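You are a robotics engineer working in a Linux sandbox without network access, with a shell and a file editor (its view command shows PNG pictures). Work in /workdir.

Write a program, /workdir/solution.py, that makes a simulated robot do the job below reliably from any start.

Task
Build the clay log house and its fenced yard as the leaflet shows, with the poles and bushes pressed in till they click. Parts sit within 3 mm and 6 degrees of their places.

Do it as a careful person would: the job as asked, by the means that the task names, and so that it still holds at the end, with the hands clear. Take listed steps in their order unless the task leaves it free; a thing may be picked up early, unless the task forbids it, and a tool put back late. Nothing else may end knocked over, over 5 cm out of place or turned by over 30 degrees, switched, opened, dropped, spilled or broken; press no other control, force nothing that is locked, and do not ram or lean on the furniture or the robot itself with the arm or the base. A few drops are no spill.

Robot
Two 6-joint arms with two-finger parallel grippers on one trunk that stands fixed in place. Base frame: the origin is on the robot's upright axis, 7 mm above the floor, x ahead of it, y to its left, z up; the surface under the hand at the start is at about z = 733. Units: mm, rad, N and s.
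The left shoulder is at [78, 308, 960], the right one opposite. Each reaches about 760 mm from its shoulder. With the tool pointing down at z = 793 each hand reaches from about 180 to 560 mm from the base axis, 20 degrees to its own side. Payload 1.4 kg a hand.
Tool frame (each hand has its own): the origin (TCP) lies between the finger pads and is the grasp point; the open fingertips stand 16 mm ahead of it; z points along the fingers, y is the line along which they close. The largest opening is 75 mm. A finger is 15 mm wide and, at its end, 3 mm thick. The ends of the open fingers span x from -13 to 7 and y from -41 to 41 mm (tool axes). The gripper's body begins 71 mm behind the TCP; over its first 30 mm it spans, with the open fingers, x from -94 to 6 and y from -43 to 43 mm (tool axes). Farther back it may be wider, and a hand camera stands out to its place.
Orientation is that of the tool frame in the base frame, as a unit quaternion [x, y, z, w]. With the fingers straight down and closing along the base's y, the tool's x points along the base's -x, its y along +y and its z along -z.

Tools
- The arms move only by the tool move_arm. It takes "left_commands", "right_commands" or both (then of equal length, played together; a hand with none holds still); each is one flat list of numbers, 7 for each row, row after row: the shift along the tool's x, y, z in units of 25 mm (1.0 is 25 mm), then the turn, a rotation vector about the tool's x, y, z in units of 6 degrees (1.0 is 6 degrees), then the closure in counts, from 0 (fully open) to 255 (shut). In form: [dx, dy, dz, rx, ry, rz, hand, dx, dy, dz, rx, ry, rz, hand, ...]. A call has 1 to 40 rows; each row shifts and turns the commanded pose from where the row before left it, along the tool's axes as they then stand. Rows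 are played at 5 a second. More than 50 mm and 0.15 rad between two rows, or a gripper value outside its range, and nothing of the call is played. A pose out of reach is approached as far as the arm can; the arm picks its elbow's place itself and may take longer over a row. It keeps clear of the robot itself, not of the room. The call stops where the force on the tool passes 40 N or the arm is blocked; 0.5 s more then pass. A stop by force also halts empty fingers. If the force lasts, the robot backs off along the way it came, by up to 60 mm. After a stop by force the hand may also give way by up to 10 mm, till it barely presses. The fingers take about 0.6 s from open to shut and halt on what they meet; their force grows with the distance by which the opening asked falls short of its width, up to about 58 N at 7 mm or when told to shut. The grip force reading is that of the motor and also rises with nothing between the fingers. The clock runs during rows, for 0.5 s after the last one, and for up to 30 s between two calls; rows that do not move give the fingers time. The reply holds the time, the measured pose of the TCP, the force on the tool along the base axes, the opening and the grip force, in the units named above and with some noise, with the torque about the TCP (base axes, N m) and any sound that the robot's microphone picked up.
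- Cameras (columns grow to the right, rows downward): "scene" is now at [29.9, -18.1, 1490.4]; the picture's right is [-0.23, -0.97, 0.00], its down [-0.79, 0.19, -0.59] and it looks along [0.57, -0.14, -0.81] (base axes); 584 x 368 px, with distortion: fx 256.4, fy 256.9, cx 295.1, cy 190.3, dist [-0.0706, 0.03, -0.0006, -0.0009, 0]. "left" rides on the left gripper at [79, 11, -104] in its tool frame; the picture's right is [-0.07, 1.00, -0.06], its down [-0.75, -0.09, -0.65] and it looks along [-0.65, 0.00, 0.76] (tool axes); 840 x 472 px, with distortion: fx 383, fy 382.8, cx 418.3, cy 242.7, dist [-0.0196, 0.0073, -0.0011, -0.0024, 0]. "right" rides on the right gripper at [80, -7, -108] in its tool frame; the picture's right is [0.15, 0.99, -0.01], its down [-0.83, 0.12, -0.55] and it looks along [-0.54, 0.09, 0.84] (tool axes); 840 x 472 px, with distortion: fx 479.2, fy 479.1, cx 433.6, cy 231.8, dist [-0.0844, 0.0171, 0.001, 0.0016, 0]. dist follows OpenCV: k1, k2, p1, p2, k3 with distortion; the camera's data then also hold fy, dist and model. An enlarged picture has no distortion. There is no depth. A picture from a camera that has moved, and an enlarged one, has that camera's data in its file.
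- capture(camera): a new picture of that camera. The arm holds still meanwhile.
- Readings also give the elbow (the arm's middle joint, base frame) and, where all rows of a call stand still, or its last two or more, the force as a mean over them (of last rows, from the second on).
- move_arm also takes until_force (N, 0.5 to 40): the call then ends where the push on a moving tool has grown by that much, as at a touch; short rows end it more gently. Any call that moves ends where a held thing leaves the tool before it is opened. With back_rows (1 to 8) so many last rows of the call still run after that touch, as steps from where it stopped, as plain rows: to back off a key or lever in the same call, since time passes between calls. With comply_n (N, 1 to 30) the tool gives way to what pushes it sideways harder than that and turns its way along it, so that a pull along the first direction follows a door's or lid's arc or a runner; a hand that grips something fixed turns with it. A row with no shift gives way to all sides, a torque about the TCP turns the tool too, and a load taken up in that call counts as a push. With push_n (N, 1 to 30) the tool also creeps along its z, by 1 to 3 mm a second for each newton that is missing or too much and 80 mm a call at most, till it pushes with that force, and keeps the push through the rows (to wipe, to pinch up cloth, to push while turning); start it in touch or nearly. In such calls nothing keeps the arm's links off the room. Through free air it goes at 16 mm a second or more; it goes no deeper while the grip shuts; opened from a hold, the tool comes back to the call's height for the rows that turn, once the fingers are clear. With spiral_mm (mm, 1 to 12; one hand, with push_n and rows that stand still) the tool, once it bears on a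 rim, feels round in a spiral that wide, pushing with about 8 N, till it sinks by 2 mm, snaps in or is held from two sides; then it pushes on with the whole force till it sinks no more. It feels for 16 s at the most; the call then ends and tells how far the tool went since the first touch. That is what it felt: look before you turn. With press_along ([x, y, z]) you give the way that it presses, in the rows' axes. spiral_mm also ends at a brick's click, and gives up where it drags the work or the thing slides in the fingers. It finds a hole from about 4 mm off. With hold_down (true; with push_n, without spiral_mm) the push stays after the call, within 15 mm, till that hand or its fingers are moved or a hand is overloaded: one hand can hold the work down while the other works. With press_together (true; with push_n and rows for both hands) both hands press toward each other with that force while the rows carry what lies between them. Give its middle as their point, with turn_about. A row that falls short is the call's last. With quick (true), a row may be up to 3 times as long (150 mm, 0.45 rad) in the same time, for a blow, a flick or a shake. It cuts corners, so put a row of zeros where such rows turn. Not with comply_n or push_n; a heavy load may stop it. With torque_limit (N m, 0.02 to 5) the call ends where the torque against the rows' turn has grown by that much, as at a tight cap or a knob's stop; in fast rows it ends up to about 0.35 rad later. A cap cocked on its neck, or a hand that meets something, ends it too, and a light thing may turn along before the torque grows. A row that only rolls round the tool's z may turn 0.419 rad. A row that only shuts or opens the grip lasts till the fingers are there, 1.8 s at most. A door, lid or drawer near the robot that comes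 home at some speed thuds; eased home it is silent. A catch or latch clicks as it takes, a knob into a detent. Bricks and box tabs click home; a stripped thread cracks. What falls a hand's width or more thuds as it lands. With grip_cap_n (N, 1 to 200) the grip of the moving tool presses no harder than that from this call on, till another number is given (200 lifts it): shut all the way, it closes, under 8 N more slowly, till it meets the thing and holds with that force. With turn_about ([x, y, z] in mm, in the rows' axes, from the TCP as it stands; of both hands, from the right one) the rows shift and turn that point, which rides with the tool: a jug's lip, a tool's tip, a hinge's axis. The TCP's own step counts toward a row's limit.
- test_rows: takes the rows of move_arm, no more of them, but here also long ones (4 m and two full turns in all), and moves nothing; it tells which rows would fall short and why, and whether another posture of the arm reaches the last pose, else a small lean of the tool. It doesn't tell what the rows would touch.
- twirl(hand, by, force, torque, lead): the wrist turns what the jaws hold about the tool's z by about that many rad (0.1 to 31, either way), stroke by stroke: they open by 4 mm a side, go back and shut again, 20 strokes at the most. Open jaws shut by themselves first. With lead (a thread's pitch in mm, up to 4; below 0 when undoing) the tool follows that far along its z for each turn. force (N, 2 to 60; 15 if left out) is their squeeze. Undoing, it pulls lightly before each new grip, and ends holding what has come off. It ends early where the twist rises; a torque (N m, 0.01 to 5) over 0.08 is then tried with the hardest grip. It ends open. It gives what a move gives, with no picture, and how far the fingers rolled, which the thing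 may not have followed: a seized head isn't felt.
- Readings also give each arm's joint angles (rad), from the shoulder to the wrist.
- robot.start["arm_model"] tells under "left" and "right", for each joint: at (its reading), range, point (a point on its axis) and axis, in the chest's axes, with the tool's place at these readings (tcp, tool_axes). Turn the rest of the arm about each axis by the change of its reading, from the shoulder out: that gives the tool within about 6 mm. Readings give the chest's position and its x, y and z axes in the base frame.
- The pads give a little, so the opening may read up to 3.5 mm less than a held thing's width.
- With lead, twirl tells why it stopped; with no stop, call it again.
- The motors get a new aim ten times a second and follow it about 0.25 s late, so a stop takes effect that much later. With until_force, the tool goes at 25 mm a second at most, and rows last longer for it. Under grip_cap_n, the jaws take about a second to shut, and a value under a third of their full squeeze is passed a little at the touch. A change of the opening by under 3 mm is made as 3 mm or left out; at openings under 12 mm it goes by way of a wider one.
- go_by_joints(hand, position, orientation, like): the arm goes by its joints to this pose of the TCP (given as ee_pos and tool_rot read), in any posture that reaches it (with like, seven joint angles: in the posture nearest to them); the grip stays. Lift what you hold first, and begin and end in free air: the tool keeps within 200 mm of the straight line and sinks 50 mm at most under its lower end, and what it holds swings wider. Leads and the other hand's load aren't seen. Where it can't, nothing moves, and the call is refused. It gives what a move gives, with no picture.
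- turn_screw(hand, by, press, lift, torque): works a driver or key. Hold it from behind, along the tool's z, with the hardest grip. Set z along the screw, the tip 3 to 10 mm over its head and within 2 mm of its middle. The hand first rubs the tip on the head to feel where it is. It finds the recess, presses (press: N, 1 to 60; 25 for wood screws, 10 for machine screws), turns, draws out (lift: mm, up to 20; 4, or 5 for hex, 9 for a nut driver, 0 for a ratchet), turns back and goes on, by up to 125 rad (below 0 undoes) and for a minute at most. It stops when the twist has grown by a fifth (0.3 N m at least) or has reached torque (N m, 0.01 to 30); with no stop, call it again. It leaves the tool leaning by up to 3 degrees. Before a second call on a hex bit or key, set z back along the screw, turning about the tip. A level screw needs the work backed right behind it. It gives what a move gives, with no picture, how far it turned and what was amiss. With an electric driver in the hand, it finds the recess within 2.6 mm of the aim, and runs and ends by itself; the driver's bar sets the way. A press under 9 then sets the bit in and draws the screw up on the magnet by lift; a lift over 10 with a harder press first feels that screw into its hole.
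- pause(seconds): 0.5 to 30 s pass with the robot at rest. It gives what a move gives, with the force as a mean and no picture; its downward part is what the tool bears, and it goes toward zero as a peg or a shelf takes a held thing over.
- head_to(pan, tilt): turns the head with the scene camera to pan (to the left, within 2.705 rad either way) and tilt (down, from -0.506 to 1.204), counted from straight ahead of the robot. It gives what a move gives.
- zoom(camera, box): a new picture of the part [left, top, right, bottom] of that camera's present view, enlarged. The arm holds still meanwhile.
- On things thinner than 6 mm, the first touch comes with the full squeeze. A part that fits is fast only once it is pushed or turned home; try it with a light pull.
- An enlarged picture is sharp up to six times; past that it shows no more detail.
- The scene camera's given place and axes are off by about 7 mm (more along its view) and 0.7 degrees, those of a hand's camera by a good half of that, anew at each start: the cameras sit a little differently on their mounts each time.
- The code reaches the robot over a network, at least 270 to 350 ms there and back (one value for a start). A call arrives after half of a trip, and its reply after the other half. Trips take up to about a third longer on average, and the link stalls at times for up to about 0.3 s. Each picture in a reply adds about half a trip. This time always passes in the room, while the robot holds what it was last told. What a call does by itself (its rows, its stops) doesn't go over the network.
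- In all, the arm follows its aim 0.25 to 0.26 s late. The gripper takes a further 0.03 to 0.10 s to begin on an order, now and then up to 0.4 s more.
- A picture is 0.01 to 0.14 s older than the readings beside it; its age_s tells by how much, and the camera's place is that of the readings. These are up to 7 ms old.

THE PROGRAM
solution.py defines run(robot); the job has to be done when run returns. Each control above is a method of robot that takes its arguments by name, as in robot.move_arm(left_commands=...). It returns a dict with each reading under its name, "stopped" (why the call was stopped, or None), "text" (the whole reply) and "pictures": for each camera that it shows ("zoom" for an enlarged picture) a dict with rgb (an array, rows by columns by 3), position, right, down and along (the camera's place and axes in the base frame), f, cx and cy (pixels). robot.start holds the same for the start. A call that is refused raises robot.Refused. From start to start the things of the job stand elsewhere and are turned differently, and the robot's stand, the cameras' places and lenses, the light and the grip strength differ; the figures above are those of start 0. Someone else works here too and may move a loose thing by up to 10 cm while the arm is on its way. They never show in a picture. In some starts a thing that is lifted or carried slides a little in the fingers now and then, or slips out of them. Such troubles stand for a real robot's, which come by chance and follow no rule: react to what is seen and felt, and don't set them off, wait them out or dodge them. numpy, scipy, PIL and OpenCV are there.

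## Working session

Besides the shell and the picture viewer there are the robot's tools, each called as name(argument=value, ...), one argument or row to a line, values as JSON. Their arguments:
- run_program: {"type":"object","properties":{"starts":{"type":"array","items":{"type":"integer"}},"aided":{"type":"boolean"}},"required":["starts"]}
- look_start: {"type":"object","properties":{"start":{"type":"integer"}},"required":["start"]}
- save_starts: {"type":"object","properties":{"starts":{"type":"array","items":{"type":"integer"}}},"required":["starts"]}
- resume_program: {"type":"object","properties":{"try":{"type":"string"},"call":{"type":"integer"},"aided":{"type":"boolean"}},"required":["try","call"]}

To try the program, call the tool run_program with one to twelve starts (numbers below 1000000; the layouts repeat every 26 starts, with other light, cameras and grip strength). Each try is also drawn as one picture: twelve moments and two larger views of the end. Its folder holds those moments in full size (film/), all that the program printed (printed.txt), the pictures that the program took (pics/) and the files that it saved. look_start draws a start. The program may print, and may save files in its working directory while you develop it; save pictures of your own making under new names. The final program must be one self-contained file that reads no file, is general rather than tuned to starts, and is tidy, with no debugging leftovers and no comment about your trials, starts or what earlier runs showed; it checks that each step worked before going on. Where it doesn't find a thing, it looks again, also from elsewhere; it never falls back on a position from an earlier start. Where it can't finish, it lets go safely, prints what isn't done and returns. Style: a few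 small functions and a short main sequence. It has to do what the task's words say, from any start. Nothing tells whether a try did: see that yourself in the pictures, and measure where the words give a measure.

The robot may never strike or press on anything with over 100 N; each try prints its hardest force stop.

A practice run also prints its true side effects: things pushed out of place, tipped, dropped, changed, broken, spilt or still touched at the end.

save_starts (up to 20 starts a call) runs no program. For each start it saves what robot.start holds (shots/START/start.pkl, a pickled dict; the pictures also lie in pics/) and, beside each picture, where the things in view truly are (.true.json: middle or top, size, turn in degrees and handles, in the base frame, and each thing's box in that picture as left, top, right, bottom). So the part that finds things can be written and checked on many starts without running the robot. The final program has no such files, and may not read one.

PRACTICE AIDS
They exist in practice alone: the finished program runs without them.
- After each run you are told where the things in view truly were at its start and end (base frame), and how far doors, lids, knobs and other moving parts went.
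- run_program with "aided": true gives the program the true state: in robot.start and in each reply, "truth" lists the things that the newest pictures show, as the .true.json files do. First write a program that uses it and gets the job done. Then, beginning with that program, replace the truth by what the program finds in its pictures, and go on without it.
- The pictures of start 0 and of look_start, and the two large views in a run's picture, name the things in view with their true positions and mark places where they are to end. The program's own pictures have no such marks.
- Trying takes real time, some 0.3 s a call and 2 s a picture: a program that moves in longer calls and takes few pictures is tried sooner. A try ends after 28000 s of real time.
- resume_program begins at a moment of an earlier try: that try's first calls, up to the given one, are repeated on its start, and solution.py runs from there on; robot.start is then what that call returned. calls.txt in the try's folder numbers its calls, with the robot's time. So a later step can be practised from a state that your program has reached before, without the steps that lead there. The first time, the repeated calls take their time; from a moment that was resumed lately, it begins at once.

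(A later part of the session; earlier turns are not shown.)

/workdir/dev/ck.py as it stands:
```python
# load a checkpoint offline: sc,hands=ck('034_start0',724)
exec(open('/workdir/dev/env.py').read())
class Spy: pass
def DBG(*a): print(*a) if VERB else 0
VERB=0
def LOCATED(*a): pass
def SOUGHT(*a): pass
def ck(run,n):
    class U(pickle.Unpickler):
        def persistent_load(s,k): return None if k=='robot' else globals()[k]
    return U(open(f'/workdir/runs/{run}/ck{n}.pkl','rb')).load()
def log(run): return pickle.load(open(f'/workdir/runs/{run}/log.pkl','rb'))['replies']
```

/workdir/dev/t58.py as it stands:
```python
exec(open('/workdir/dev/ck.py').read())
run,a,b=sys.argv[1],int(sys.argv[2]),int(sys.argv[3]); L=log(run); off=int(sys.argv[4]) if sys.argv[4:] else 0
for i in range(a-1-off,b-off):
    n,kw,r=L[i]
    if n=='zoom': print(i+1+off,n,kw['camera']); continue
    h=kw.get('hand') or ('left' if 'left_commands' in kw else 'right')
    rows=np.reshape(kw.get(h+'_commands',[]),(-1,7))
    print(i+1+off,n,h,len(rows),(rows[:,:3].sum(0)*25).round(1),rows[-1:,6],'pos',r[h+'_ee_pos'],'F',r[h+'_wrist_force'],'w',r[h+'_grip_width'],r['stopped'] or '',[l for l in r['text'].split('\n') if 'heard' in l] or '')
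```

View /workdir/v/a.png

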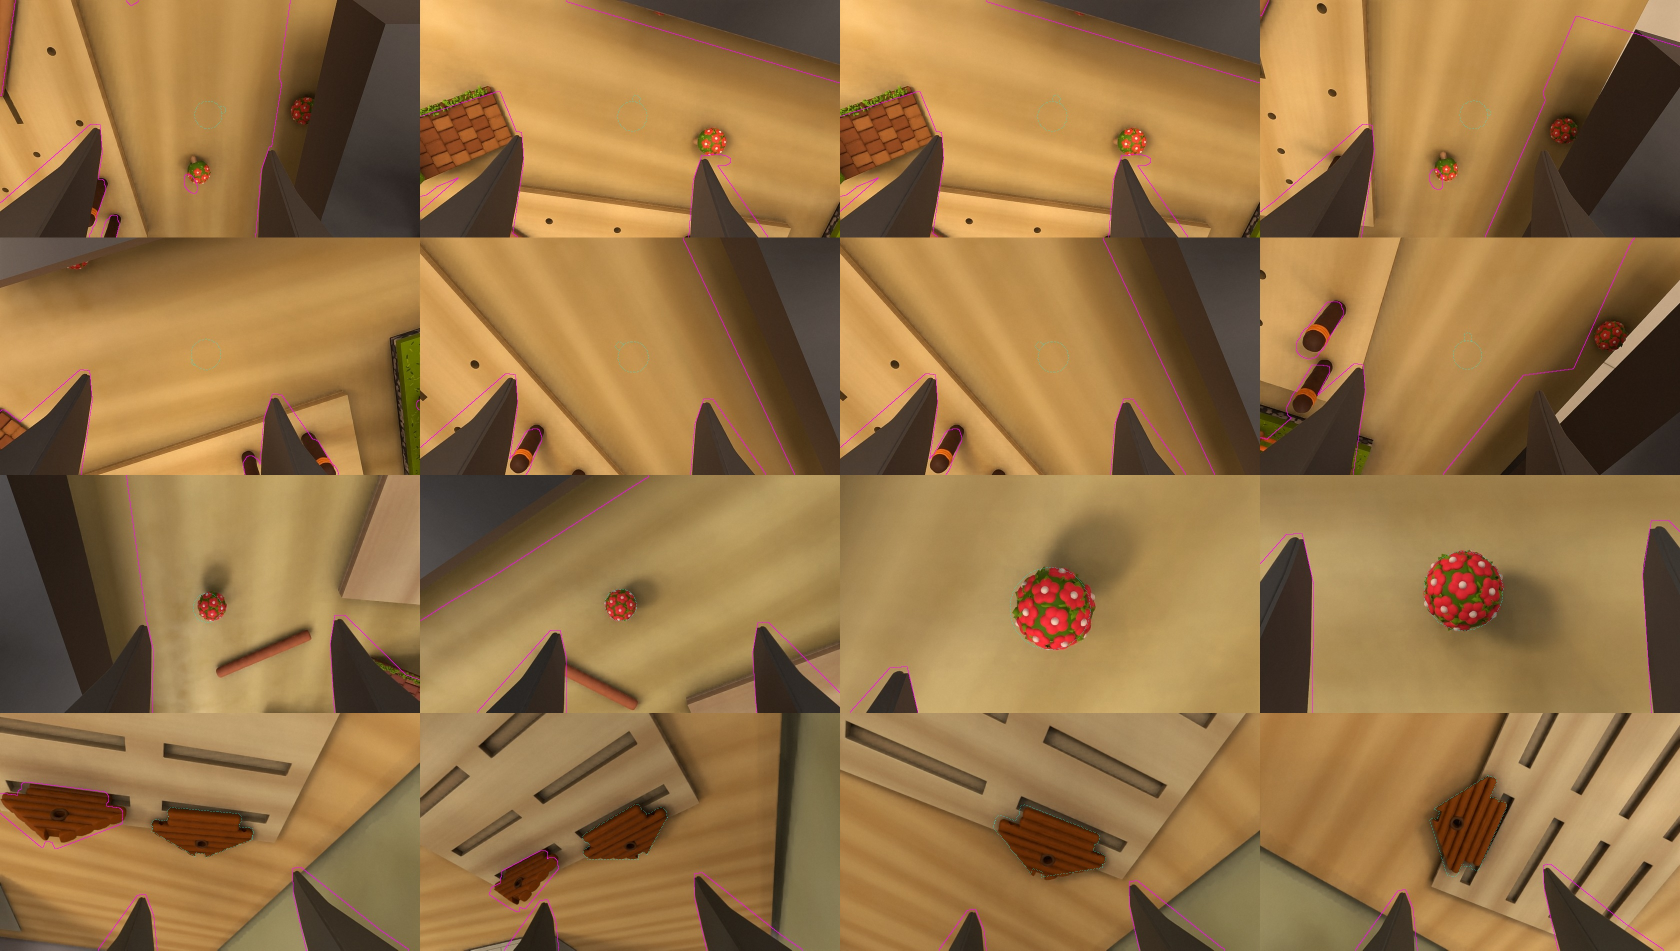

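```bash
cd /workdir && python3 dev/t58.py 043_start56 1010 1021 | cut -c1-220; cat src/e_arm.py
```

```text
1010 zoom left
1011 go_by_joints left 0 [0. 0. 0.] [] pos [246.5, 318.2, 815.9] F [-3.7, 0.0, 1.2] w 74.6  
1012 zoom left
1013 go_by_joints left 0 [0. 0. 0.] [] pos [240.8, 323.8, 815.9] F [3.1, 0.6, -2.7] w 74.6  
1014 move_arm left 3 [-14.   -0.9  20.7] [126.] pos [241.3, 323.5, 794.5] F [1.3, 0.4, 0.3] w 37.6  
1015 move_arm left 3 [-21.6  -0.6  19.3] [126.] pos [240.7, 322.4, 780.0] F [-3.4, -0.6, 9.1] w 37.4  
1016 move_arm left 1 [1.5 1.5 7.3] [126.] pos [240.5, 322.5, 779.5] F [0.3, 1.9, 10.6] w 37.4  
1017 move_arm left 1 [2.5 0.7 3.4] [126.] pos [240.2, 321.8, 779.4] F [0.3, 2.1, 12.7] w 37.4  
1018 move_arm left 1 [1.2 1.4 1.2] [126.] pos [239.9, 322.1, 779.2] F [2.1, 2.4, 13.5] w 37.4  
1019 move_arm left 2 [  8.3  -0.9 -21.2] [126.] pos [240.5, 322.7, 781.5] F [-1.0, -0.2, 1.8] w 37.6  
1020 move_arm left 1 [ 0.  0. -0.] [255.] pos [238.6, 321.1, 784.2] F [0.7, -0.3, 1.9] w 0.0  
1021 move_arm left 1 [ 4.6 -0.2 -2.6] [255.] pos [238.7, 321.1, 784.7] F [-0.3, 0.3, -0.7] w 0.0  

# ---------------------------------------------------------------- the arms

UPPER_ARM, FOREARM, FOREARM_BEND, WRIST = 264, 252.24, 0.2402, 74
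HAND, CAMERA = shift(44, 0, 166.3), (85, 0, -115)
JOINT_LOW = np.array([-2.58, -1.53, 0.3, -1.53, 0.04, -2.05])
JOINT_HIGH = np.array([3.0, 2.05, 3.05, 1.53, 3.1, 2.05])
STIFFNESS = np.array([80e3, 80e3, 80e3, 10e3, 10e3, 10e3])  # N mm / rad
LAG = np.array([0.005, 0.013, 0.006, 0.006, 0.010, 0.007])  # by which friction holds the joints back
RUN_UP = np.array([0.012, 0, 0.012, 0.025, 0.025, 0.025])  # which gets them all moving
PLAY = np.array([0.0015, 0.004, 0.002, 0.008, 0.008, 0.005])  # within which it is of no use to correct them


class Arm:
    """One arm with its gripper and camera. Poses and angles are the true ones unless they are called read."""

    def __init__(self, robot, name):
        self.robot, self.name = robot, name
        self.side = 1 if name == 'right' else -1
        self.shoulder = self.read_shoulder = np.array([60, -300 * self.side, 960.0])
        self.offsets = np.zeros(6)
        self.opening, self.clicks = 75, 0
        self.note(robot.start)
        self.command = self.read
        camera = as_view(robot.start['pictures'][name])
        self.lens = camera.lens
        self.mount = self.read_mount = inv(self.read) @ camera.pose

    def links(self, angles):
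        """The shoulder, the elbow and the two wrist joints."""
        slopes = np.cumsum(angles[1:4]) - [0, FOREARM_BEND, 0]
        steps = np.c_[np.sin(slopes), np.zeros(3), np.cos(slopes)] * [[UPPER_ARM], [FOREARM], [WRIST]]
        swing = turn('z', np.degrees(self.side * angles[0]))
        return self.shoulder + apply(swing, np.cumsum([(20, 0, 0), *steps], 0))

    def forward(self, angles):
        swing, *pitches, lean, roll = np.degrees(angles)
        wrist = shift(*self.links(angles)[-1]) @ turn('z', self.side * swing) @ turn('y', sum(pitches))
        return wrist @ turn('x', self.side * (lean - 90)) @ turn('z', self.side * roll) @ HAND

    def inverse(self, pose):
        """The joint angles for a pose; one that is too far off is drawn in at its height."""
        x, y, z = apply(pose, -HAND[:3, 3]) - self.shoulder
        axes = turn('z', -heading((x, y))) @ pose
        pitch = np.arctan2(axes[0, 2], axes[2, 2]) % (2 * np.pi)
        up = np.clip(z - WRIST * np.cos(pitch), -500, 500)
        out = min(np.hypot(x, y) - 20 - WRIST * np.sin(pitch), np.sqrt(513 ** 2 - up ** 2))
        bend = np.arccos(max((out ** 2 + up ** 2 - UPPER_ARM ** 2 - FOREARM ** 2) / (2 * UPPER_ARM * FOREARM), -1))
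        upper = np.arctan2(out, up) - np.arctan2(FOREARM * np.sin(bend), UPPER_ARM + FOREARM * np.cos(bend))
        lean, roll = -np.arcsin(np.clip(axes[1, 2], -1, 1)), np.arctan2(axes[1, 0], axes[1, 1])
        return np.array([self.side * np.arctan2(y, x), upper, bend + FOREARM_BEND,
                         pitch - upper - bend - FOREARM_BEND, np.pi / 2 + self.side * lean, self.side * roll])

    def camera_room(self, angles):
        """How far the camera stays from the upper arm."""
        upper_arm = np.linspace(*self.links(angles)[:2], 9)
        return norm(upper_arm - apply(self.forward(angles), CAMERA), axis=1).min() - 85

    def slack(self, pose):
        """How many mm a pose lies within the arm's reach; a joint's limit counts like a lever of 200 mm."""
        angles = self.inverse(pose)
        links = self.links(angles)
        stretch = 506 - norm(links[2] - links[0]) - norm(links[3] - apply(pose, -HAND[:3, 3]))
        least = min(stretch, 200 * (np.minimum(angles - JOINT_LOW, JOINT_HIGH - angles).min() - 0.08))
        return least if least < 0 else min(least, self.camera_room(angles))

    def jacobian(self, angles, held=np.eye(4)):
        """How a pose that rides with the tool is nudged by each joint."""
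        here = self.forward(angles) @ held
        return np.array([difference(self.forward(angles + step) @ held, here) for step in 1e-5 * np.eye(6)]).T / 1e-5

    def adjust(self, errors):
        """Takes on the errors of the six joints (degrees), of the camera's mount (a twist) and of the shoulder."""
        self.offsets, self.mount = np.radians(errors[:6]), self.read_mount @ twist(errors[6:12])
        change = self.read_shoulder + errors[12:] - self.shoulder
        self.shoulder = self.shoulder + change
        self.read, self.command = shift(*change) @ self.read, shift(*change) @ self.command

    def note(self, reply):
        self.reply = reply
        self.clicks += 'snap' in reply.get('text', '')
        self.read = self.forward(np.delete(reply[self.name + '_joint angles'], 2))
        self.read[:3, 3] = reply[self.name + '_ee_pos'] + self.shoulder - self.read_shoulder
        self.width = reply[self.name + '_grip_width']

    @property
    def angles(self):
        return self.inverse(self.read) + self.offsets

    @property
    def pose(self):
        return self.forward(self.angles)

    @property
    def aim(self):
        """The joint angles last commanded."""
        return self.inverse(self.command) + self.offsets

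    def jump(self, angles):
        """Goes quickly by the joints through free air."""
        target = self.forward(angles - self.offsets)
        position = target[:3, 3] - self.shoulder + self.read_shoulder
        try:
            self.note(self.robot.go_by_joints(hand=self.name, position=position.tolist(),
                                              orientation=Rotation.from_matrix(target[:3, :3]).as_quat().tolist(),
                                              like=np.insert(angles - self.offsets, 2, 0).tolist()))
            self.command = target
        except self.robot.Refused:
            self.play([angles])
        self.heed()

    def heed(self):
        if self.reply['stopped'] or 'out of reach' in self.reply['text']:
            self.command = self.read
            raise Trouble(self.reply['stopped']) if self.reply['stopped'] else Stuck(f'the {self.name} arm falls short')

    def play(self, path, **options):
        """Goes through a list of joint angles, one row each, or more where a step is too long for one."""
        rows = []
        for last, angles in zip([self.aim, *path], path):
            for count in range(2, 200):
                poses = [self.forward(between - self.offsets) for between in np.linspace(last, angles, count)[1:]]
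                steps = np.array([untwist(inv(a) @ b) for a, b in zip([self.command, *poses], poses)])
                if norm(steps[:, :3], axis=1).max() < 48 and norm(steps[:, 3:], axis=1).max() < 8.4:
                    break
            rows += [[*step[:3] / 25, *step[3:] / 6, round(255 * (1 - self.opening / 75))] for step in steps]
            self.command = poses[-1]
        for first in range(0, len(rows), 40):
            commands = {self.name + '_commands': np.ravel(rows[first:first + 40]).tolist()}
            self.note(self.robot.move_arm(**commands, **options))
            self.heed()

    def leading(self, angles):
        """The command that takes the joints to these angles against their friction."""
        way = np.sign(angles - self.angles)
        lead = way * np.clip((self.aim - self.angles) * way, LAG, 3 * LAG)
        return np.where(abs(angles - self.angles) > PLAY, angles + lead, self.aim)

    def straining(self, angles, force):
        """What has to be added to the command for the soft joints to exert a force."""
        return np.array(force) @ self.jacobian(angles, shift(z=12))[:3] / STIFFNESS

    def line(self, start, goal, step, force=(0, 0, 0)):
        """Commands for a straight way, so many mm a row, at whose end the tool exerts a force."""
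        change = difference(goal, start)
        shares = np.linspace(0, 1, int(max(norm(change) / step, norm(force) / 5)) + 2)
        path = np.array([self.inverse(nudged(start, change * share)) for share in shares])
        lead = LAG * np.clip(np.diff(path, axis=0) * len(path) / 0.01, -1, 1)
        return list(path[1:] + lead + np.outer(shares[1:], self.straining(path[-1], force)))

    def slide(self, goal, step=15, force=(0, 0, 0)):
        self.play(self.line(self.pose, goal, step, force))

    def settle(self, goal, within):
        """Corrects the tool's pose till it is within so many mm and degrees."""
        for _ in range(3):
            if (abs(difference(goal, self.pose)) > within).any():
                self.play([self.leading(self.inverse(goal))])

    def stroke(self, goal, length):
        """Comes straight down to a pose, always with the same run-up, so that the joints trail alike each time."""
        path = [self.inverse(shift(z=height) @ goal) for height in np.arange(0, length + 13, 4)[::-1]]
        run_up = RUN_UP * np.sign(path[0] - path[-1] + 1e-3)
        self.jump(path[0] + run_up)
        self.play([path[1] + run_up / 2, *path[3:]])

    def set_jaws(self, opening):
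        """Takes the strain off the arm, then moves the fingers."""
        strain = abs(self.aim - self.angles).max()
        if strain > 0.03 or not self.opening:
            self.play(list(np.linspace(self.aim, self.angles, int(strain / 0.06) + 2)[1:]))
        self.opening = min(opening, 75)
        self.play([self.aim])

    def haul(self, way, force):
        """Drags or pushes something over the table, with the force that it turns out to need."""
        start, way = self.pose, np.append(way, 0)
        force = force * unit(way)
        for share in [*np.linspace(0, 1, int(norm(way) / 25) + 2)[1:], 1]:
            goal = shift(*share * way) @ start
            angles = self.inverse(goal)
            self.play(list(np.linspace(self.aim, angles + self.straining(angles, force), 5)[1:]))
            force = np.clip(force + 0.12 * difference(goal, self.pose)[:3], -22, 22)

    def look(self, point, radius):
        """A new picture that shows so many mm round a point."""
        whole = View(None, self.lens, self.pose @ self.mount)
        view = enlarge(self.robot, self.name, whole, point, self.lens[1, 2] / radius / whole.scale(point))
        self.read = shift(*self.shoulder - self.read_shoulder) @ view.pose @ inv(self.read_mount)
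        view.pose = self.pose @ self.mount
        return view

    def gazing(self, point, distance, bearing, dip, roll=0):
        """The tool's pose from which the camera sees a point beyond the fingers, along a bearing and downward."""
        camera = shift(*point) @ turn('z', bearing - 90) @ turn('x', -90 - dip) @ shift(z=-distance)
        return camera @ turn('z', 180 + roll) @ turn('x', -10) @ inv(self.mount)

    @property
    def parked(self):
        return shift(330, self.shoulder[1], 1190) @ turn('y', -48) @ DOWN

    def rise(self):
        self.jump(self.inverse(self.parked))


# ---------------------------------------------------------------- calibration

FINGERTIPS = np.array([(6.3, -39, 15.7), (6.3, 39, 15.7)])


def fingertip_rays(views, tool):
    """The directions, in the camera's axes, of the tips of the open fingers, which alone are dull in all views."""
    light = np.max([blur(2.0 * view.rgb.max(2) - view.rgb.min(2), 1) for view in views], 0)
    view, rays = views[-1], []
    for tip, flank in zip(view.project(apply(tool, FINGERTIPS)), view.project(apply(tool, FINGERTIPS - (6, 0, 10)))):
        along = unit(tip - flank)
        offset = np.dstack(np.mgrid[:light.shape[0], :light.shape[1]][::-1]) - tip
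        near = norm(offset, axis=2) < 0.17 * view.lens[0, 0]
        dark = near & (light < np.percentile(light[near], (2, 50)) @ (0.6, 0.4))
        labels = cv2.connectedComponents(dark.astype(np.uint8))[1]
        finger = offset[labels == np.bincount(labels[dark]).argmax()]
        front = (finger @ along).max()
        end = finger[finger @ along > front - 0.005 * view.lens[0, 0]].mean(0)
        rays.append(view.ray(tip + end + along * (front - end @ along)) @ view.pose[:3, :3])
    return np.array(rays)


def varied_postures(arm, point, count):
    """Postures, as unlike as may be, in which the arm looks at a point from high over the table's middle."""
    postures = []
    for x, y, z, roll in product((170, 250, 330, 410), (-30, 50, 130, 210, 290), (1000, 1070, 1140), (-60, -20, 20, 60)):
        sight = point - (x, -arm.side * y, z)
        dip = np.degrees(np.arcsin(-unit(sight)[2]))
        pose = arm.gazing(point, norm(sight), heading(sight), dip, roll)
        angles = arm.inverse(pose)
        if dip > 35 and pose[2, 3] > 910 and arm.slack(pose) > 5 and abs(arm.links(angles)[:, 1]).max() < 340:
            postures.append(angles)
    chosen = [arm.aim]
    for _ in range(count):
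        chosen.append(max(postures, key=lambda angles: norm((angles - chosen) * (2, 2, 1, 1, 1, 0.4), axis=1).min()))
    return sorted(chosen[1:], key=lambda angles: angles[5])


def sightings(arm, lawn):
    """Joint readings, each with the lawn's pose in the camera's frame, and the directions of the fingertips."""
    found, tips = [], []
    arm.adjust(np.zeros(15))
    for number, angles in enumerate(varied_postures(arm, lawn.pose[:3, 3], 9)):
        arm.jump(angles)
        view = arm.look(lawn.pose[:3, 3], 140)
        seen = lawn.seen_in(view)
        if seen is not None:
            found.append((arm.angles, inv(view.pose) @ seen))
        if number % 3 == 2:
            tips.append(arm.look(apply(arm.pose, FINGERTIPS.mean(0)), 38))
    if len(found) < 4:
        raise Trouble(f'the {arm.name} camera does not make out the lawn')
    rays = fingertip_rays(tips, arm.pose)
    arm.rise()
    return found, rays


def calibrate(arms, head, lawn):
    """Finds the errors of the joints' readings and of the cameras' places, with the lawn's true pose."""
    data = [sightings(arm, lawn) for arm in arms]
    by_head, level = lawn.pose, upright(lawn.pose)
    seen = lawn.seen_in(head.look(by_head[:3, 3], 5.5))
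    if seen is None or norm(difference(seen, by_head)) > 3:
        raise Lost('the lawn has moved')

    def misfits(values):
        lawn.pose = level @ shift(*values[30:33]) @ turn('z', values[33])
        out = [values[30:] / (10, 10, 10, 0.8)]
        for arm, (found, rays), errors in zip(arms, data, values[:30].reshape(2, 15)):
            arm.adjust(errors)
            out.append(errors / np.repeat((3, 6, 0.3, 8, 1.5), (6, 3, 3, 2, 1)))
            out.append((unit(apply(inv(arm.mount), FINGERTIPS)) - rays).ravel() / 0.002)
            out += [difference(arm.forward(angles + arm.offsets), lawn.pose @ inv(arm.mount @ seen))
                    / np.repeat((1, 0.2), 3) for angles, seen in found]
        return np.concatenate(out)

    rough = least_squares(misfits, np.zeros(34), loss='soft_l1', f_scale=3, ftol=1e-3).x
    misfits(least_squares(misfits, rough, loss='cauchy', f_scale=3, ftol=1e-4).x)
    head.correction = lawn.pose @ inv(by_head)
```

```bash
cd /workdir && cat dev/t45.py; python3 dev/t45.py 043_start52:4 043_start52:11 2>&1 | cut -c1-200 | tail -40; cat src/d_outlines.py
```

```text
# re-run the finder of seek on saved views
__name__='x'
exec(open('/workdir/dev/t42.py').read())
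ims=[]
for a in sys.argv[1:]:
    run,n=a.split(':'); n=int(n); vs,t=loadv(run,n); k=pickle.load(open(f'/workdir/runs/{run}/k{n:03d}.pkl','rb')); th=[Thing(x['kind'],x['pose']) for x in k['things']]
    solid=[x for x in th if x.kind in KIT+['dowel']]; ob=Obstacles(th); fallen=Thing(t.kind,k['fallen']); t0=time.time()
    for v in vs: v.hide(all_pieces(solid))
    opts=[(0,fallen)]
    for pose in either_way(t.kind,[fallen.pose]+tumbled(vs,fallen)):
        g=Thing(t.kind,pose)
        for v in vs: v.hide(screens(g,solid,v.pose[:3,3]))
        s,f=located(vs,g,(5,5,5,8,8,8),0); opts.append((s*(1 if ob.bear(f) else -1),f))
    s,f=best_first(opts)[0]; print(a,t.kind,' '.join(f'{s:.2f}' for s,_ in opts[1:]),f.middle,f.pose[:3,2],f'{time.time()-t0:.0f}s')
    for v in vs:
        c=f.middle; h=30 if t.kind=='bush' else 70; p=v.project(c); q=130/(h*v.scale(c)); M=np.array([[q,0,130-q*p[0]],[0,q,130-q*p[1]],[0,0,1]])
        im=bgr(cv2.warpAffine(v.rgb,M[:2],(260,260),flags=cv2.INTER_CUBIC)); im=(255*(im/255)**.7).astype(np.uint8); w=View(im,M@v.lens,v.pose)
        for z in w.project(outline(w,f.kind,f.pose,h/30)[0]).round().astype(int): cv2.circle(im,z.tolist(),0,(255,255,0))
        im=np.ascontiguousarray(im[::-1,::-1]); cv2.putText(im,f'{n} {s:.2f}',(5,20),0,.6,(255,255,255),2); ims.append(im)
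cv2.imwrite('/workdir/v/a.png',mont(ims,6,1))
043_start52:4 lower side wall -0.21 0.41 -0.41 0.37 -0.39 0.34 0.32 0.40 0.37 0.32 0.37 0.28 -0.36 [ 454.31 -302.5   747.62] [-0.45  0.74  0.5 ] 17s
043_start52:11 lower side wall 0.49 -0.41 -0.45 -0.30 0.49 0.47 -0.30 0.43 -0.44 0.44 -0.35 0.46 0.37 [ 417.34 -313.32  763.27] [ 0.4   0.71 -0.58] 18s

# ---------------------------------------------------------------- finding shapes by their outlines
# Below the height called foot, along its own z, a shape is hidden in a slot or a hole.

WHOLE = -100


def outline(view, kind, pose, spacing, foot=WHOLE):
    """Points along a shape's outline in a picture, with their outward directions there and their stuff."""
    stuffs = np.array([k for k, pieces in enumerate(SHAPES[kind].values()) for _ in pieces])
    scale, points, normals, owners, hulls = view.scale(pose[:3, 3]), [], [], [], []
    for owner, corners in enumerate(pieces_of(kind, pose)):
        pixels = view.project(corners)
        order = cv2.convexHull(pixels.astype(np.float32), returnPoints=False).ravel()
        sides = pixels[np.roll(order, -1)] - pixels[order]
        run = np.cumsum([0, *norm(sides, axis=1)])
        share, side = np.modf(np.interp(np.arange(1e-3, run[-1], spacing * scale), run, range(len(run))))
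        side, outward = side.astype(int), unit(sides[:, ::-1] * (1, -1))
        start, end = corners[order[side]], corners[np.roll(order, -1)[side]]
        points.append(start + share[:, None] * (end - start))
        normals.append(outward[side])
        owners += [owner] * len(side)
        hulls.append((outward, (outward * pixels[order]).sum(1)))
    points, normals, owners = np.vstack(points), np.vstack(normals), np.array(owners)
    beside, free = view.project(points) + 0.8 * scale * normals, apply(inv(pose), points)[:, 2] > foot
    for owner, (outward, levels) in enumerate(hulls):
        free &= ((beside @ outward.T - levels).max(1) > 0.1 * scale) | (stuffs[owners] > stuffs[owner])
    return points[free], normals[free], stuffs[owners[free]]


@lru_cache(4)
def edge_field(view, shrink, pixel):
    """The direction of the edge at each pixel of the shrunken picture, as a vector at the doubled angle."""
    colours = blur(cv2.resize(view.colours, None, fx=shrink, fy=shrink, interpolation=cv2.INTER_AREA), 0.6)
    down, right = np.gradient(colours, pixel, axis=(0, 1))
    field = np.dstack([(right ** 2 - down ** 2).sum(2), 2 * (right * down).sum(2)])
    field /= (right ** 2 + down ** 2).sum(2, keepdims=True) + 0.018 ** 2
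    return field.astype(np.float32)


def sweep(view, kind, poses, reach, pixel, foot=WHOLE):
    """Slides the outline from each pose by up to so many mm; gives for each the best score, with its pose."""
    shrink = 1 / pixel / view.scale(poses[0][:3, 3])
    field, steps, found = edge_field(view, shrink, pixel).copy(), int(reach / pixel) + 1, []
    field[cv2.resize(view.cover, field.shape[1::-1]) > 0] = 0
    for pose in poses:
        points, normals, _ = outline(view, kind, pose, pixel, foot)
        pixels = (view.project(points) * shrink + (shrink - 1) / 2).round().astype(int)
        low, size = pixels.min(0), np.ptp(pixels, axis=0) + 1
        template = np.zeros((size[1], size[0], 2), np.float32)
        np.add.at(template, tuple((pixels - low).T[::-1]), np.c_[normals ** 2 @ (1, -1), 2 * normals.prod(1)])
        start = np.clip(low - steps, -size // 2, field.shape[1::-1])
        span = np.maximum(np.minimum(low + steps, field.shape[1::-1] - size // 2) - start, 2) + size
        window = cv2.warpAffine(field, np.c_[np.eye(2), -start], span.tolist(), flags=cv2.INTER_NEAREST)
        scores = cv2.matchTemplate(window, template, cv2.TM_CCORR) / len(points)
        sight = points.mean(0) - view.pose[:3, 3]
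        ray = view.ray(view.project(points.mean(0)) + (start + summit(scores) - low) / shrink)
        found.append((scores.max(), shift(*ray * (sight[2] / ray[2] if ray[2] < -0.3 else norm(sight)) - sight) @ pose))
    return found


def best_first(options):
    return sorted(options, key=lambda option: -option[0])


def search(view, kind, poses, reach, pixel=1.5, foot=WHOLE):
    return best_first(sweep(view, kind, poses, reach, pixel, foot))


def edges_near(view, kind, pose, foot, reach):
    """For each point of the visible outline, how far outside it the shape's colour ends, and how clearly."""
    scale = view.scale(pose[:3, 3])
    points, normals, stuffs = outline(view, kind, pose, 1.2, foot)
    pixels = view.project(points)
    free = sample(view.cover, pixels + normals * scale, 1) == 0
    points, normals, stuffs, pixels = points[free], normals[free], stuffs[free], pixels[free]
    if len(points) == 0:
        return points, normals, np.zeros(0), np.zeros(0)
    step = max(0.2, 0.5 / scale)
    count = int(reach / step) + 5
    offsets = step * np.arange(-count, count + 1)
    profiles = sample(view.colours, pixels[:, None] + scale * offsets[:, None] * normals[:, None])
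    unlike = np.zeros(profiles.shape[:2])
    for stuff in set(stuffs):
        own = profiles[stuffs == stuff]
        inner = own[:, abs(offsets + 1.5).argmin()]
        tones = np.array_split(inner[inner[:, 0].argsort()], 3 if list(SHAPES[kind])[stuff] == 'roses' else 1)
        unlike[stuffs == stuff] = np.min([norm(own - np.median(tone, 0), axis=2) for tone in tones if len(tone)], 0)
    rise = unlike[:, 5:-1] - unlike[:, 1:-5]
    before, top, after = rise[:, :-2], rise[:, 1:-1].clip(0), rise[:, 2:]
    clear = (top >= np.maximum(before, after)) * top / (top + 0.08) / (1 + (unlike[:, :-8] / 0.4) ** 2)
    best = np.arange(len(points)), (clear / (1 + (offsets[4:-4] / reach) ** 2)).argmax(1)
    return points, normals, offsets[4:-4][best[1]] + step * vertex(before[best], top[best], after[best]), clear[best]


def fit(views, kind, guess, spread, foot=WHOLE):
    """The pose that best suits the pictures and a guess with this spread, and how much of the outline shows."""
    pose, firmness = guess, np.diag(1.0 / np.square(spread))
    for reach in (4, 3, 2, 1.5):
        slopes, offsets, clear = [], [], []
        for view in views:
            points, normals, gaps, strengths = edges_near(view, kind, pose, foot, reach)
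            own = apply(inv(pose), points)
            moves = [view.project(apply(pose @ twist(0.01 * axis), own)) - view.project(points) for axis in np.eye(6)]
            slopes.append((moves * normals).sum(2).T / 0.01 / view.scale(pose[:3, 3]))
            offsets.append(gaps)
            clear.append(strengths)
        slopes, offsets, clear = np.vstack(slopes), np.concatenate(offsets), np.concatenate(clear)
        change, pull = np.zeros(6), firmness @ untwist(inv(pose) @ guess)
        for slack in reach * np.array([1, 0.5, 0.35, 0.35]):
            weighted = slopes.T * clear / (1 + ((offsets - slopes @ change) / slack) ** 2) ** 2 * 2
            change = np.linalg.solve(weighted @ slopes + firmness, weighted @ offsets + pull)
        pose = pose @ twist(change)
    return (clear * (abs(offsets - slopes @ change) < 1)).sum() / (len(clear) + 10), pose


def rose_hearts(view, middle, reach=28):
    """The pixels of the pale dots amid red that show within so many mm of a point, the clearest first."""
    scale, angles = view.scale(middle), np.radians(np.arange(0, 360, 30))
    pale = blur(np.log(view.rgb[..., 2] + 20.0), 0.6 * scale)
    dots = pale - blur(pale, 1.5 * scale)
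    peaks = np.argwhere(((dots == cv2.dilate(dots, np.ones((9, 9)))) & (dots > 0.06))[1:-1, 1:-1])[:, ::-1] + 1
    found = []
    for column, row in peaks[norm(peaks - view.project(middle), axis=1) < reach * scale]:
        petals = (column, row) + 1.9 * scale * np.c_[np.cos(angles), np.sin(angles)]
        redder = np.percentile(sample(view.colours, petals)[:, 0], 70) - view.colours[row, column, 0]
        darker = pale[row, column] - np.percentile(sample(pale, petals), 70)
        if redder > 0.35 and darker > 0.15:
            found.append((redder * darker, summit(dots[row - 1:row + 2, column - 1:column + 2]) + (column - 1, row - 1)))
    return np.array([pixel for _, pixel in best_first(found)]).reshape(-1, 2)


def bush_in(view, guess, spread):
    """How well a bush shows near a guess, and its pose by the pattern of its roses."""
    def pairing(ball):
        """For each rose the nearest heart, how far off that is, and how well the rose should show."""
        gaps = norm(view.project(apply(ball, ROSES))[:, None] - hearts, axis=2) / scale
        facing = unit(ROSES) @ unit(apply(inv(ball), view.pose[:3, 3]))
        return hearts[gaps.argmin(1)], gaps.min(1), (2.5 * facing - 0.75).clip(0, 1)

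    def misfits(change):
        ball = rough @ twist(change)
        misses = (view.project(apply(ball, ROSES)) - nearest).T / scale * shown * (gaps < 0.8)
        return np.r_[misses.ravel() / 0.06, (ball[:3, 3] - middle) / spread]

    middle = (guess @ BALL_MIDDLE)[:3, 3]
    scale, hearts, options = view.scale(middle), rose_hearts(view, middle)[:9], [(0, guess)]
    triples = [three for three in map(np.array, permutations(hearts, 3)) if np.ptp(three, axis=0).max() < 13 * scale]
    for three, corners in product(triples, ([0, 1, 3], [1, 2, 3], [2, 3, 4])):
        for turned, shifted in zip(*cv2.solveP3P(ROSES[corners], three, view.lens, None, cv2.SOLVEPNP_AP3P)[1:]):
            ball = view.pose @ twist(np.r_[shifted, np.degrees(turned)].ravel())
            if norm(ball[:3, 3] - middle) < 40:
                _, gaps, shown = pairing(ball)
                options.append((shown @ np.interp(gaps, (0, 1), (0.1, -0.05)), ball))
    score, rough = best_first(options)[0]
    if score < 0.2:
        return 0, guess
    nearest, gaps, shown = pairing(rough)
    pose = rough @ twist(least_squares(misfits, np.zeros(6), loss='soft_l1', f_scale=2).x)
    axis = np.cross(guess[:3, 2], pose[:3, 2])
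    tilt = unit(axis) * np.degrees(np.arctan2(norm(axis), guess[:3, 2] @ pose[:3, 2]))
    return score, nudged(guess @ BALL_MIDDLE, np.r_[pose[:3, 3] - middle, tilt]) @ inv(BALL_MIDDLE)
```

```bash
cd /workdir && grep -h "" /dev/null; for r in runs/*; do grep -H "sought #" $r/dbg.txt 2>/dev/null; done | grep -v bush | sed -E 's/runs\///; s/\/dbg.txt:/ /; s/ +/ /g' | awk '{print $1}' | uniq -c | tr '\n' ';'; echo; grep -h "sought #" runs/043_*/dbg.txt | grep -v bush | sed -E 's/ +/ /g; s/\[ /[/g; s/^\[[0-9]+ [0-9]+s\] sought //; s/\[[0-9. -]{20,}\]//' | cut -c1-110; cat dev/t42.py | head -20
```

```text
      1 033_start2;      2 033_start3;      5 034_start0;      6 034_start13;      5 034_start4;      1 035_start11;      1 035_start8;      2 037_start16;      1 038_start26;      1 038_start30;      2 039_start27;      6 039_start28;      1 039_start31;      8 039_start35;      1 041_start28;      1 042_start33;      2 042_start42;      1 042_start44;     24 043_start45;      7 043_start52;      7 043_start53;     15 043_start54;     19 043_start55;      7 043_start56;
#7 lower side wall 0.78  true[-3.3 0.6 -0.3] yaw -1 tilt 90/89
#13 lower side wall 0.78  true[-2.3 3.8 -3.6] yaw 1 tilt 90/87
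#19 door 0.65  true[-4.4 4.4 -6.7] yaw 1 tilt 90/88
#26 door 0.41  true[0.6 2.7 1.4] yaw -1 tilt 90/91
#32 door 0.39  true[-1. 2.6 -0.2] yaw -1 tilt 90/90
#35 door 0.42  true[2.3 1.9 1.6] yaw 3 tilt 90/83
#41 door 0.49  true[-1.8 2.9 -1.6] yaw -0 tilt 90/92
#52 plain end wall 0.77  true[-7.2 1.1 4.7] yaw -1 tilt 90/89
#56 plain end wall 0.63  true[-2.4 4.3 0.7] yaw -0 tilt 90/87
#62 short fence 0.54  true[-1.3 1.8 1. ] yaw -1 tilt 90/91
#69 short fence 0.41  true[-1.6 -0.7 -3.8] yaw 0 tilt 90/90
#75 long fence 0.56  true[-0.3 -2. 2.1] yaw -2 tilt 0/1
#76 long fence 0.24  true[6.7 -4.6 9.8] yaw 15 tilt 0/89
#77 long fence 0.34  true[20.2 8.7 15.9] yaw 1 tilt 0/177
#81 long fence 0.58  true[1.5 -0. 4.5] yaw -1 tilt 0/179
#82 long fence 0.65  true[1.3 0.9 2.9] yaw -1 tilt 0/1
#98 pole 0.53  
#106 window wall 0.69  true[-1.7 -0.1 5.4] yaw 0 tilt 90/90
#113 window wall 0.68  true[-2.9 2.3 0.4] yaw -0 tilt 90/90
#120 gable 0.75  true[-5.9 3.5 1.1] yaw 0 tilt 90/90
#129 beam 0.68  true[2.9 9. 2.8] yaw 0 tilt 32/0
#135 roof half 0.44  true[-4.2 7.1 3.1] yaw 1 tilt 0/2
#147 roof half 0.07  true[-59. 240.1 256. ] yaw -34 tilt 0/101
#148 roof half 0.04  true[317. 140. -305.4] yaw -38 tilt 0/68
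#4 lower side wall 0.4  true[3.5 10.7 -6.6] yaw -16 tilt 90/133
#11 lower side wall 0.54  true[1.6 -11.8 -10.1] yaw -1 tilt 90/11
#20 lower side wall 0.14  true[-70.4 -128.2 -0.4] yaw 10 tilt 0/11
#21 lower side wall 0.14  true[-69.1 -127. 25.5] yaw 10 tilt 0/1
#23 lower side wall 0.74  true[3.1 4.7 -4. ] yaw 0 tilt 90/87
#24 lower side wall 0.77  true[1.7 -1.8 1.8] yaw -1 tilt 90/92
#26 lower side wall 0.68  true[3.3 1.7 0.3] yaw -0 tilt 90/88
#2 roof half 0.44  true[3.6 1.2 2.4] yaw 0 tilt 6/7
#8 lower side wall 0.63  true[-7.2 -3.7 7.9] yaw -3 tilt 90/93
#18 door 0.54  true[-3.4 -1.9 -3.7] yaw 0 tilt 27/160
#28 plain end wall 0.48  true[1.5 4.1 -1. ] yaw -0 tilt 90/91
#35 short fence 0.56  true[77.2 11.2 -9.7] yaw -4 tilt 0/90
#44 long fence 0.29  true[1.7 0.8 -6.4] yaw 8 tilt 90/139
#50 long fence 0.51  true[1.3 0.3 3.9] yaw -1 tilt 90/87
#8 lower side wall 0.71  true[-4.9 -0.1 2.1] yaw -0 tilt 90/90
#18 door 0.57  true[2.9 0.1 7.7] yaw 1 tilt 90/93
#27 plain end wall 0.71  true[-3.7 3.1 -0.6] yaw 1 tilt 90/89
#34 short fence 0.6  true[-81.7 1.8 3.1] yaw 1 tilt 0/1
#42 long fence 0.67  true[-3.5 1.6 2.1] yaw 1 tilt 0/1
#68 pole 0.72  
#76 window wall 0.68  true[2.1 -1.2 0. ] yaw 0 tilt 90/92
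#85 gable 0.76  true[-4. 3.2 -0.4] yaw -1 tilt 90/90
#89 gable 0.61  true[-3.6 -4.5 -1.4] yaw 0 tilt 90/93
#90 gable 0.56  true[-3.5 -5.2 -1.8] yaw 0 tilt 90/95
#91 gable 0.54  true[-3.8 -6.4 -1.9] yaw 0 tilt 90/95
#92 gable 0.53  true[-3.7 -5.9 -2.1] yaw 0 tilt 90/96
#93 gable 0.49  true[-3.4 -7.8 -1.5] yaw 0 tilt 90/97
#94 gable 0.52  true[-3.5 -6.1 -1.8] yaw 0 tilt 90/97
#95 gable 0.59  true[-3.5 -3.7 -1.8] yaw -0 tilt 90/95
#7 door 0.49  true[-5.6 30.1 2.4] yaw 4 tilt 0/2
#9 lower side wall 0.7  true[6.3 0.5 0.6] yaw 1 tilt 0/6
#17 door 0.49  true[-4.8 1. 2.6] yaw 0 tilt 0/13
#25 plain end wall 0.71  true[-6. -1.3 0.2] yaw -0 tilt 0/5
#30 short fence 0.59  true[0. 2.1 2.1] yaw -0 tilt 0/2
#33 short fence 0.37  true[-2.2 2.1 3.6] yaw 7 tilt 0/87
#35 short fence 0.11  true[29.2 -31.7 -43.2] yaw 35 tilt 0/125
#36 short fence 0.22  true[-1.4 2.1 2.3] yaw 4 tilt 0/81
#46 long fence 0.66  true[1.3 -1.8 3. ] yaw -0 tilt 0/1
#47 long fence 0.19  true[35.7 53.2 47.1] yaw -16 tilt 0/136
#48 long fence 0.43  true[3.5 -3.7 0.8] yaw -1 tilt 0/1
#49 long fence 0.11  true[61.6 -49.1 -32.7] yaw 14 tilt 0/43
#50 long fence 0.13  true[14.2 -65.8 41.3] yaw -21 tilt 0/46
#77 pole 0.68  true[7.7 55.5 0.9] yaw -1 tilt 0/1
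#84 window wall 0.64  true[-1.4 -2. 5.4] yaw -0 tilt 90/91
#93 gable 0.64  true[8.4 0.7 -1.2] yaw 0 tilt 90/91
#100 gable 0.68  true[2.6 2.5 3.9] yaw -1 tilt 90/84
#107 beam 0.43  true[4.5 2.5 2.2] yaw 0 tilt 48/2
#112 roof half 0.48  true[2.5 -3.9 1.8] yaw -1 tilt 0/2
#7 lower side wall 0.74  true[0.1 -0.4 0.2] yaw -1 tilt 0/5
#15 door 0.65  true[0.9 -6.1 2.1] yaw 40 tilt 90/90
#20 door 0.54  true[-7.2 -5.6 -0. ] yaw 2 tilt 90/87
#31 plain end wall 0.62  true[1. -1.1 3.6] yaw -2 tilt 90/90
#38 short fence 0.16  true[170.7 -2.9 38.8] yaw -6 tilt 0/43
#39 short fence 0.16  true[-103.2 7.5 -129.5] yaw 43 tilt 0/113
#50 long fence 0.68  true[4.2 4.5 1. ] yaw -1 tilt 0/1
# re-run located on saved close-ups and list what changes
exec(open('/workdir/dev/ck.py').read())
import re
def loadv(run,n):
    V,t=pickle.load(open(f'/workdir/runs/{run}/o{n:03d}.pkl','rb')); vs=[mkview(x) for x in V]
    for v,x in zip(vs,V): v.cover=x['cover']
    return vs,Thing(t['kind'],t['pose'])
if __name__=='__main__':
  kinds=os.environ.get('K','').split(',')
  for run in sys.argv[1:]:
    old={int(m[1]):float(m[2]) for m in re.finditer(r'located #(\d+) [a-z ]+ ([0-9.]+)',open(f'/workdir/runs/{run}/dbg.txt').read())}
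    for n in old:
        vs,t=loadv(run,n)
        if kinds!=[''] and t.kind not in kinds: continue
        g,spread,floor=pickle.load(open(f'/workdir/runs/{run}/g{n:03d}.pkl','rb'))
        s,f=located(vs,Thing(t.kind,g),spread,floor); d=untwist(inv(t.pose)@f.pose)
        if abs(s-old[n])>.06 or abs(d).max()>1 or s<.36 and t.kind!='bush': print(run,n,t.kind,old[n],round(s,2),d.round(1),flush=True)
```

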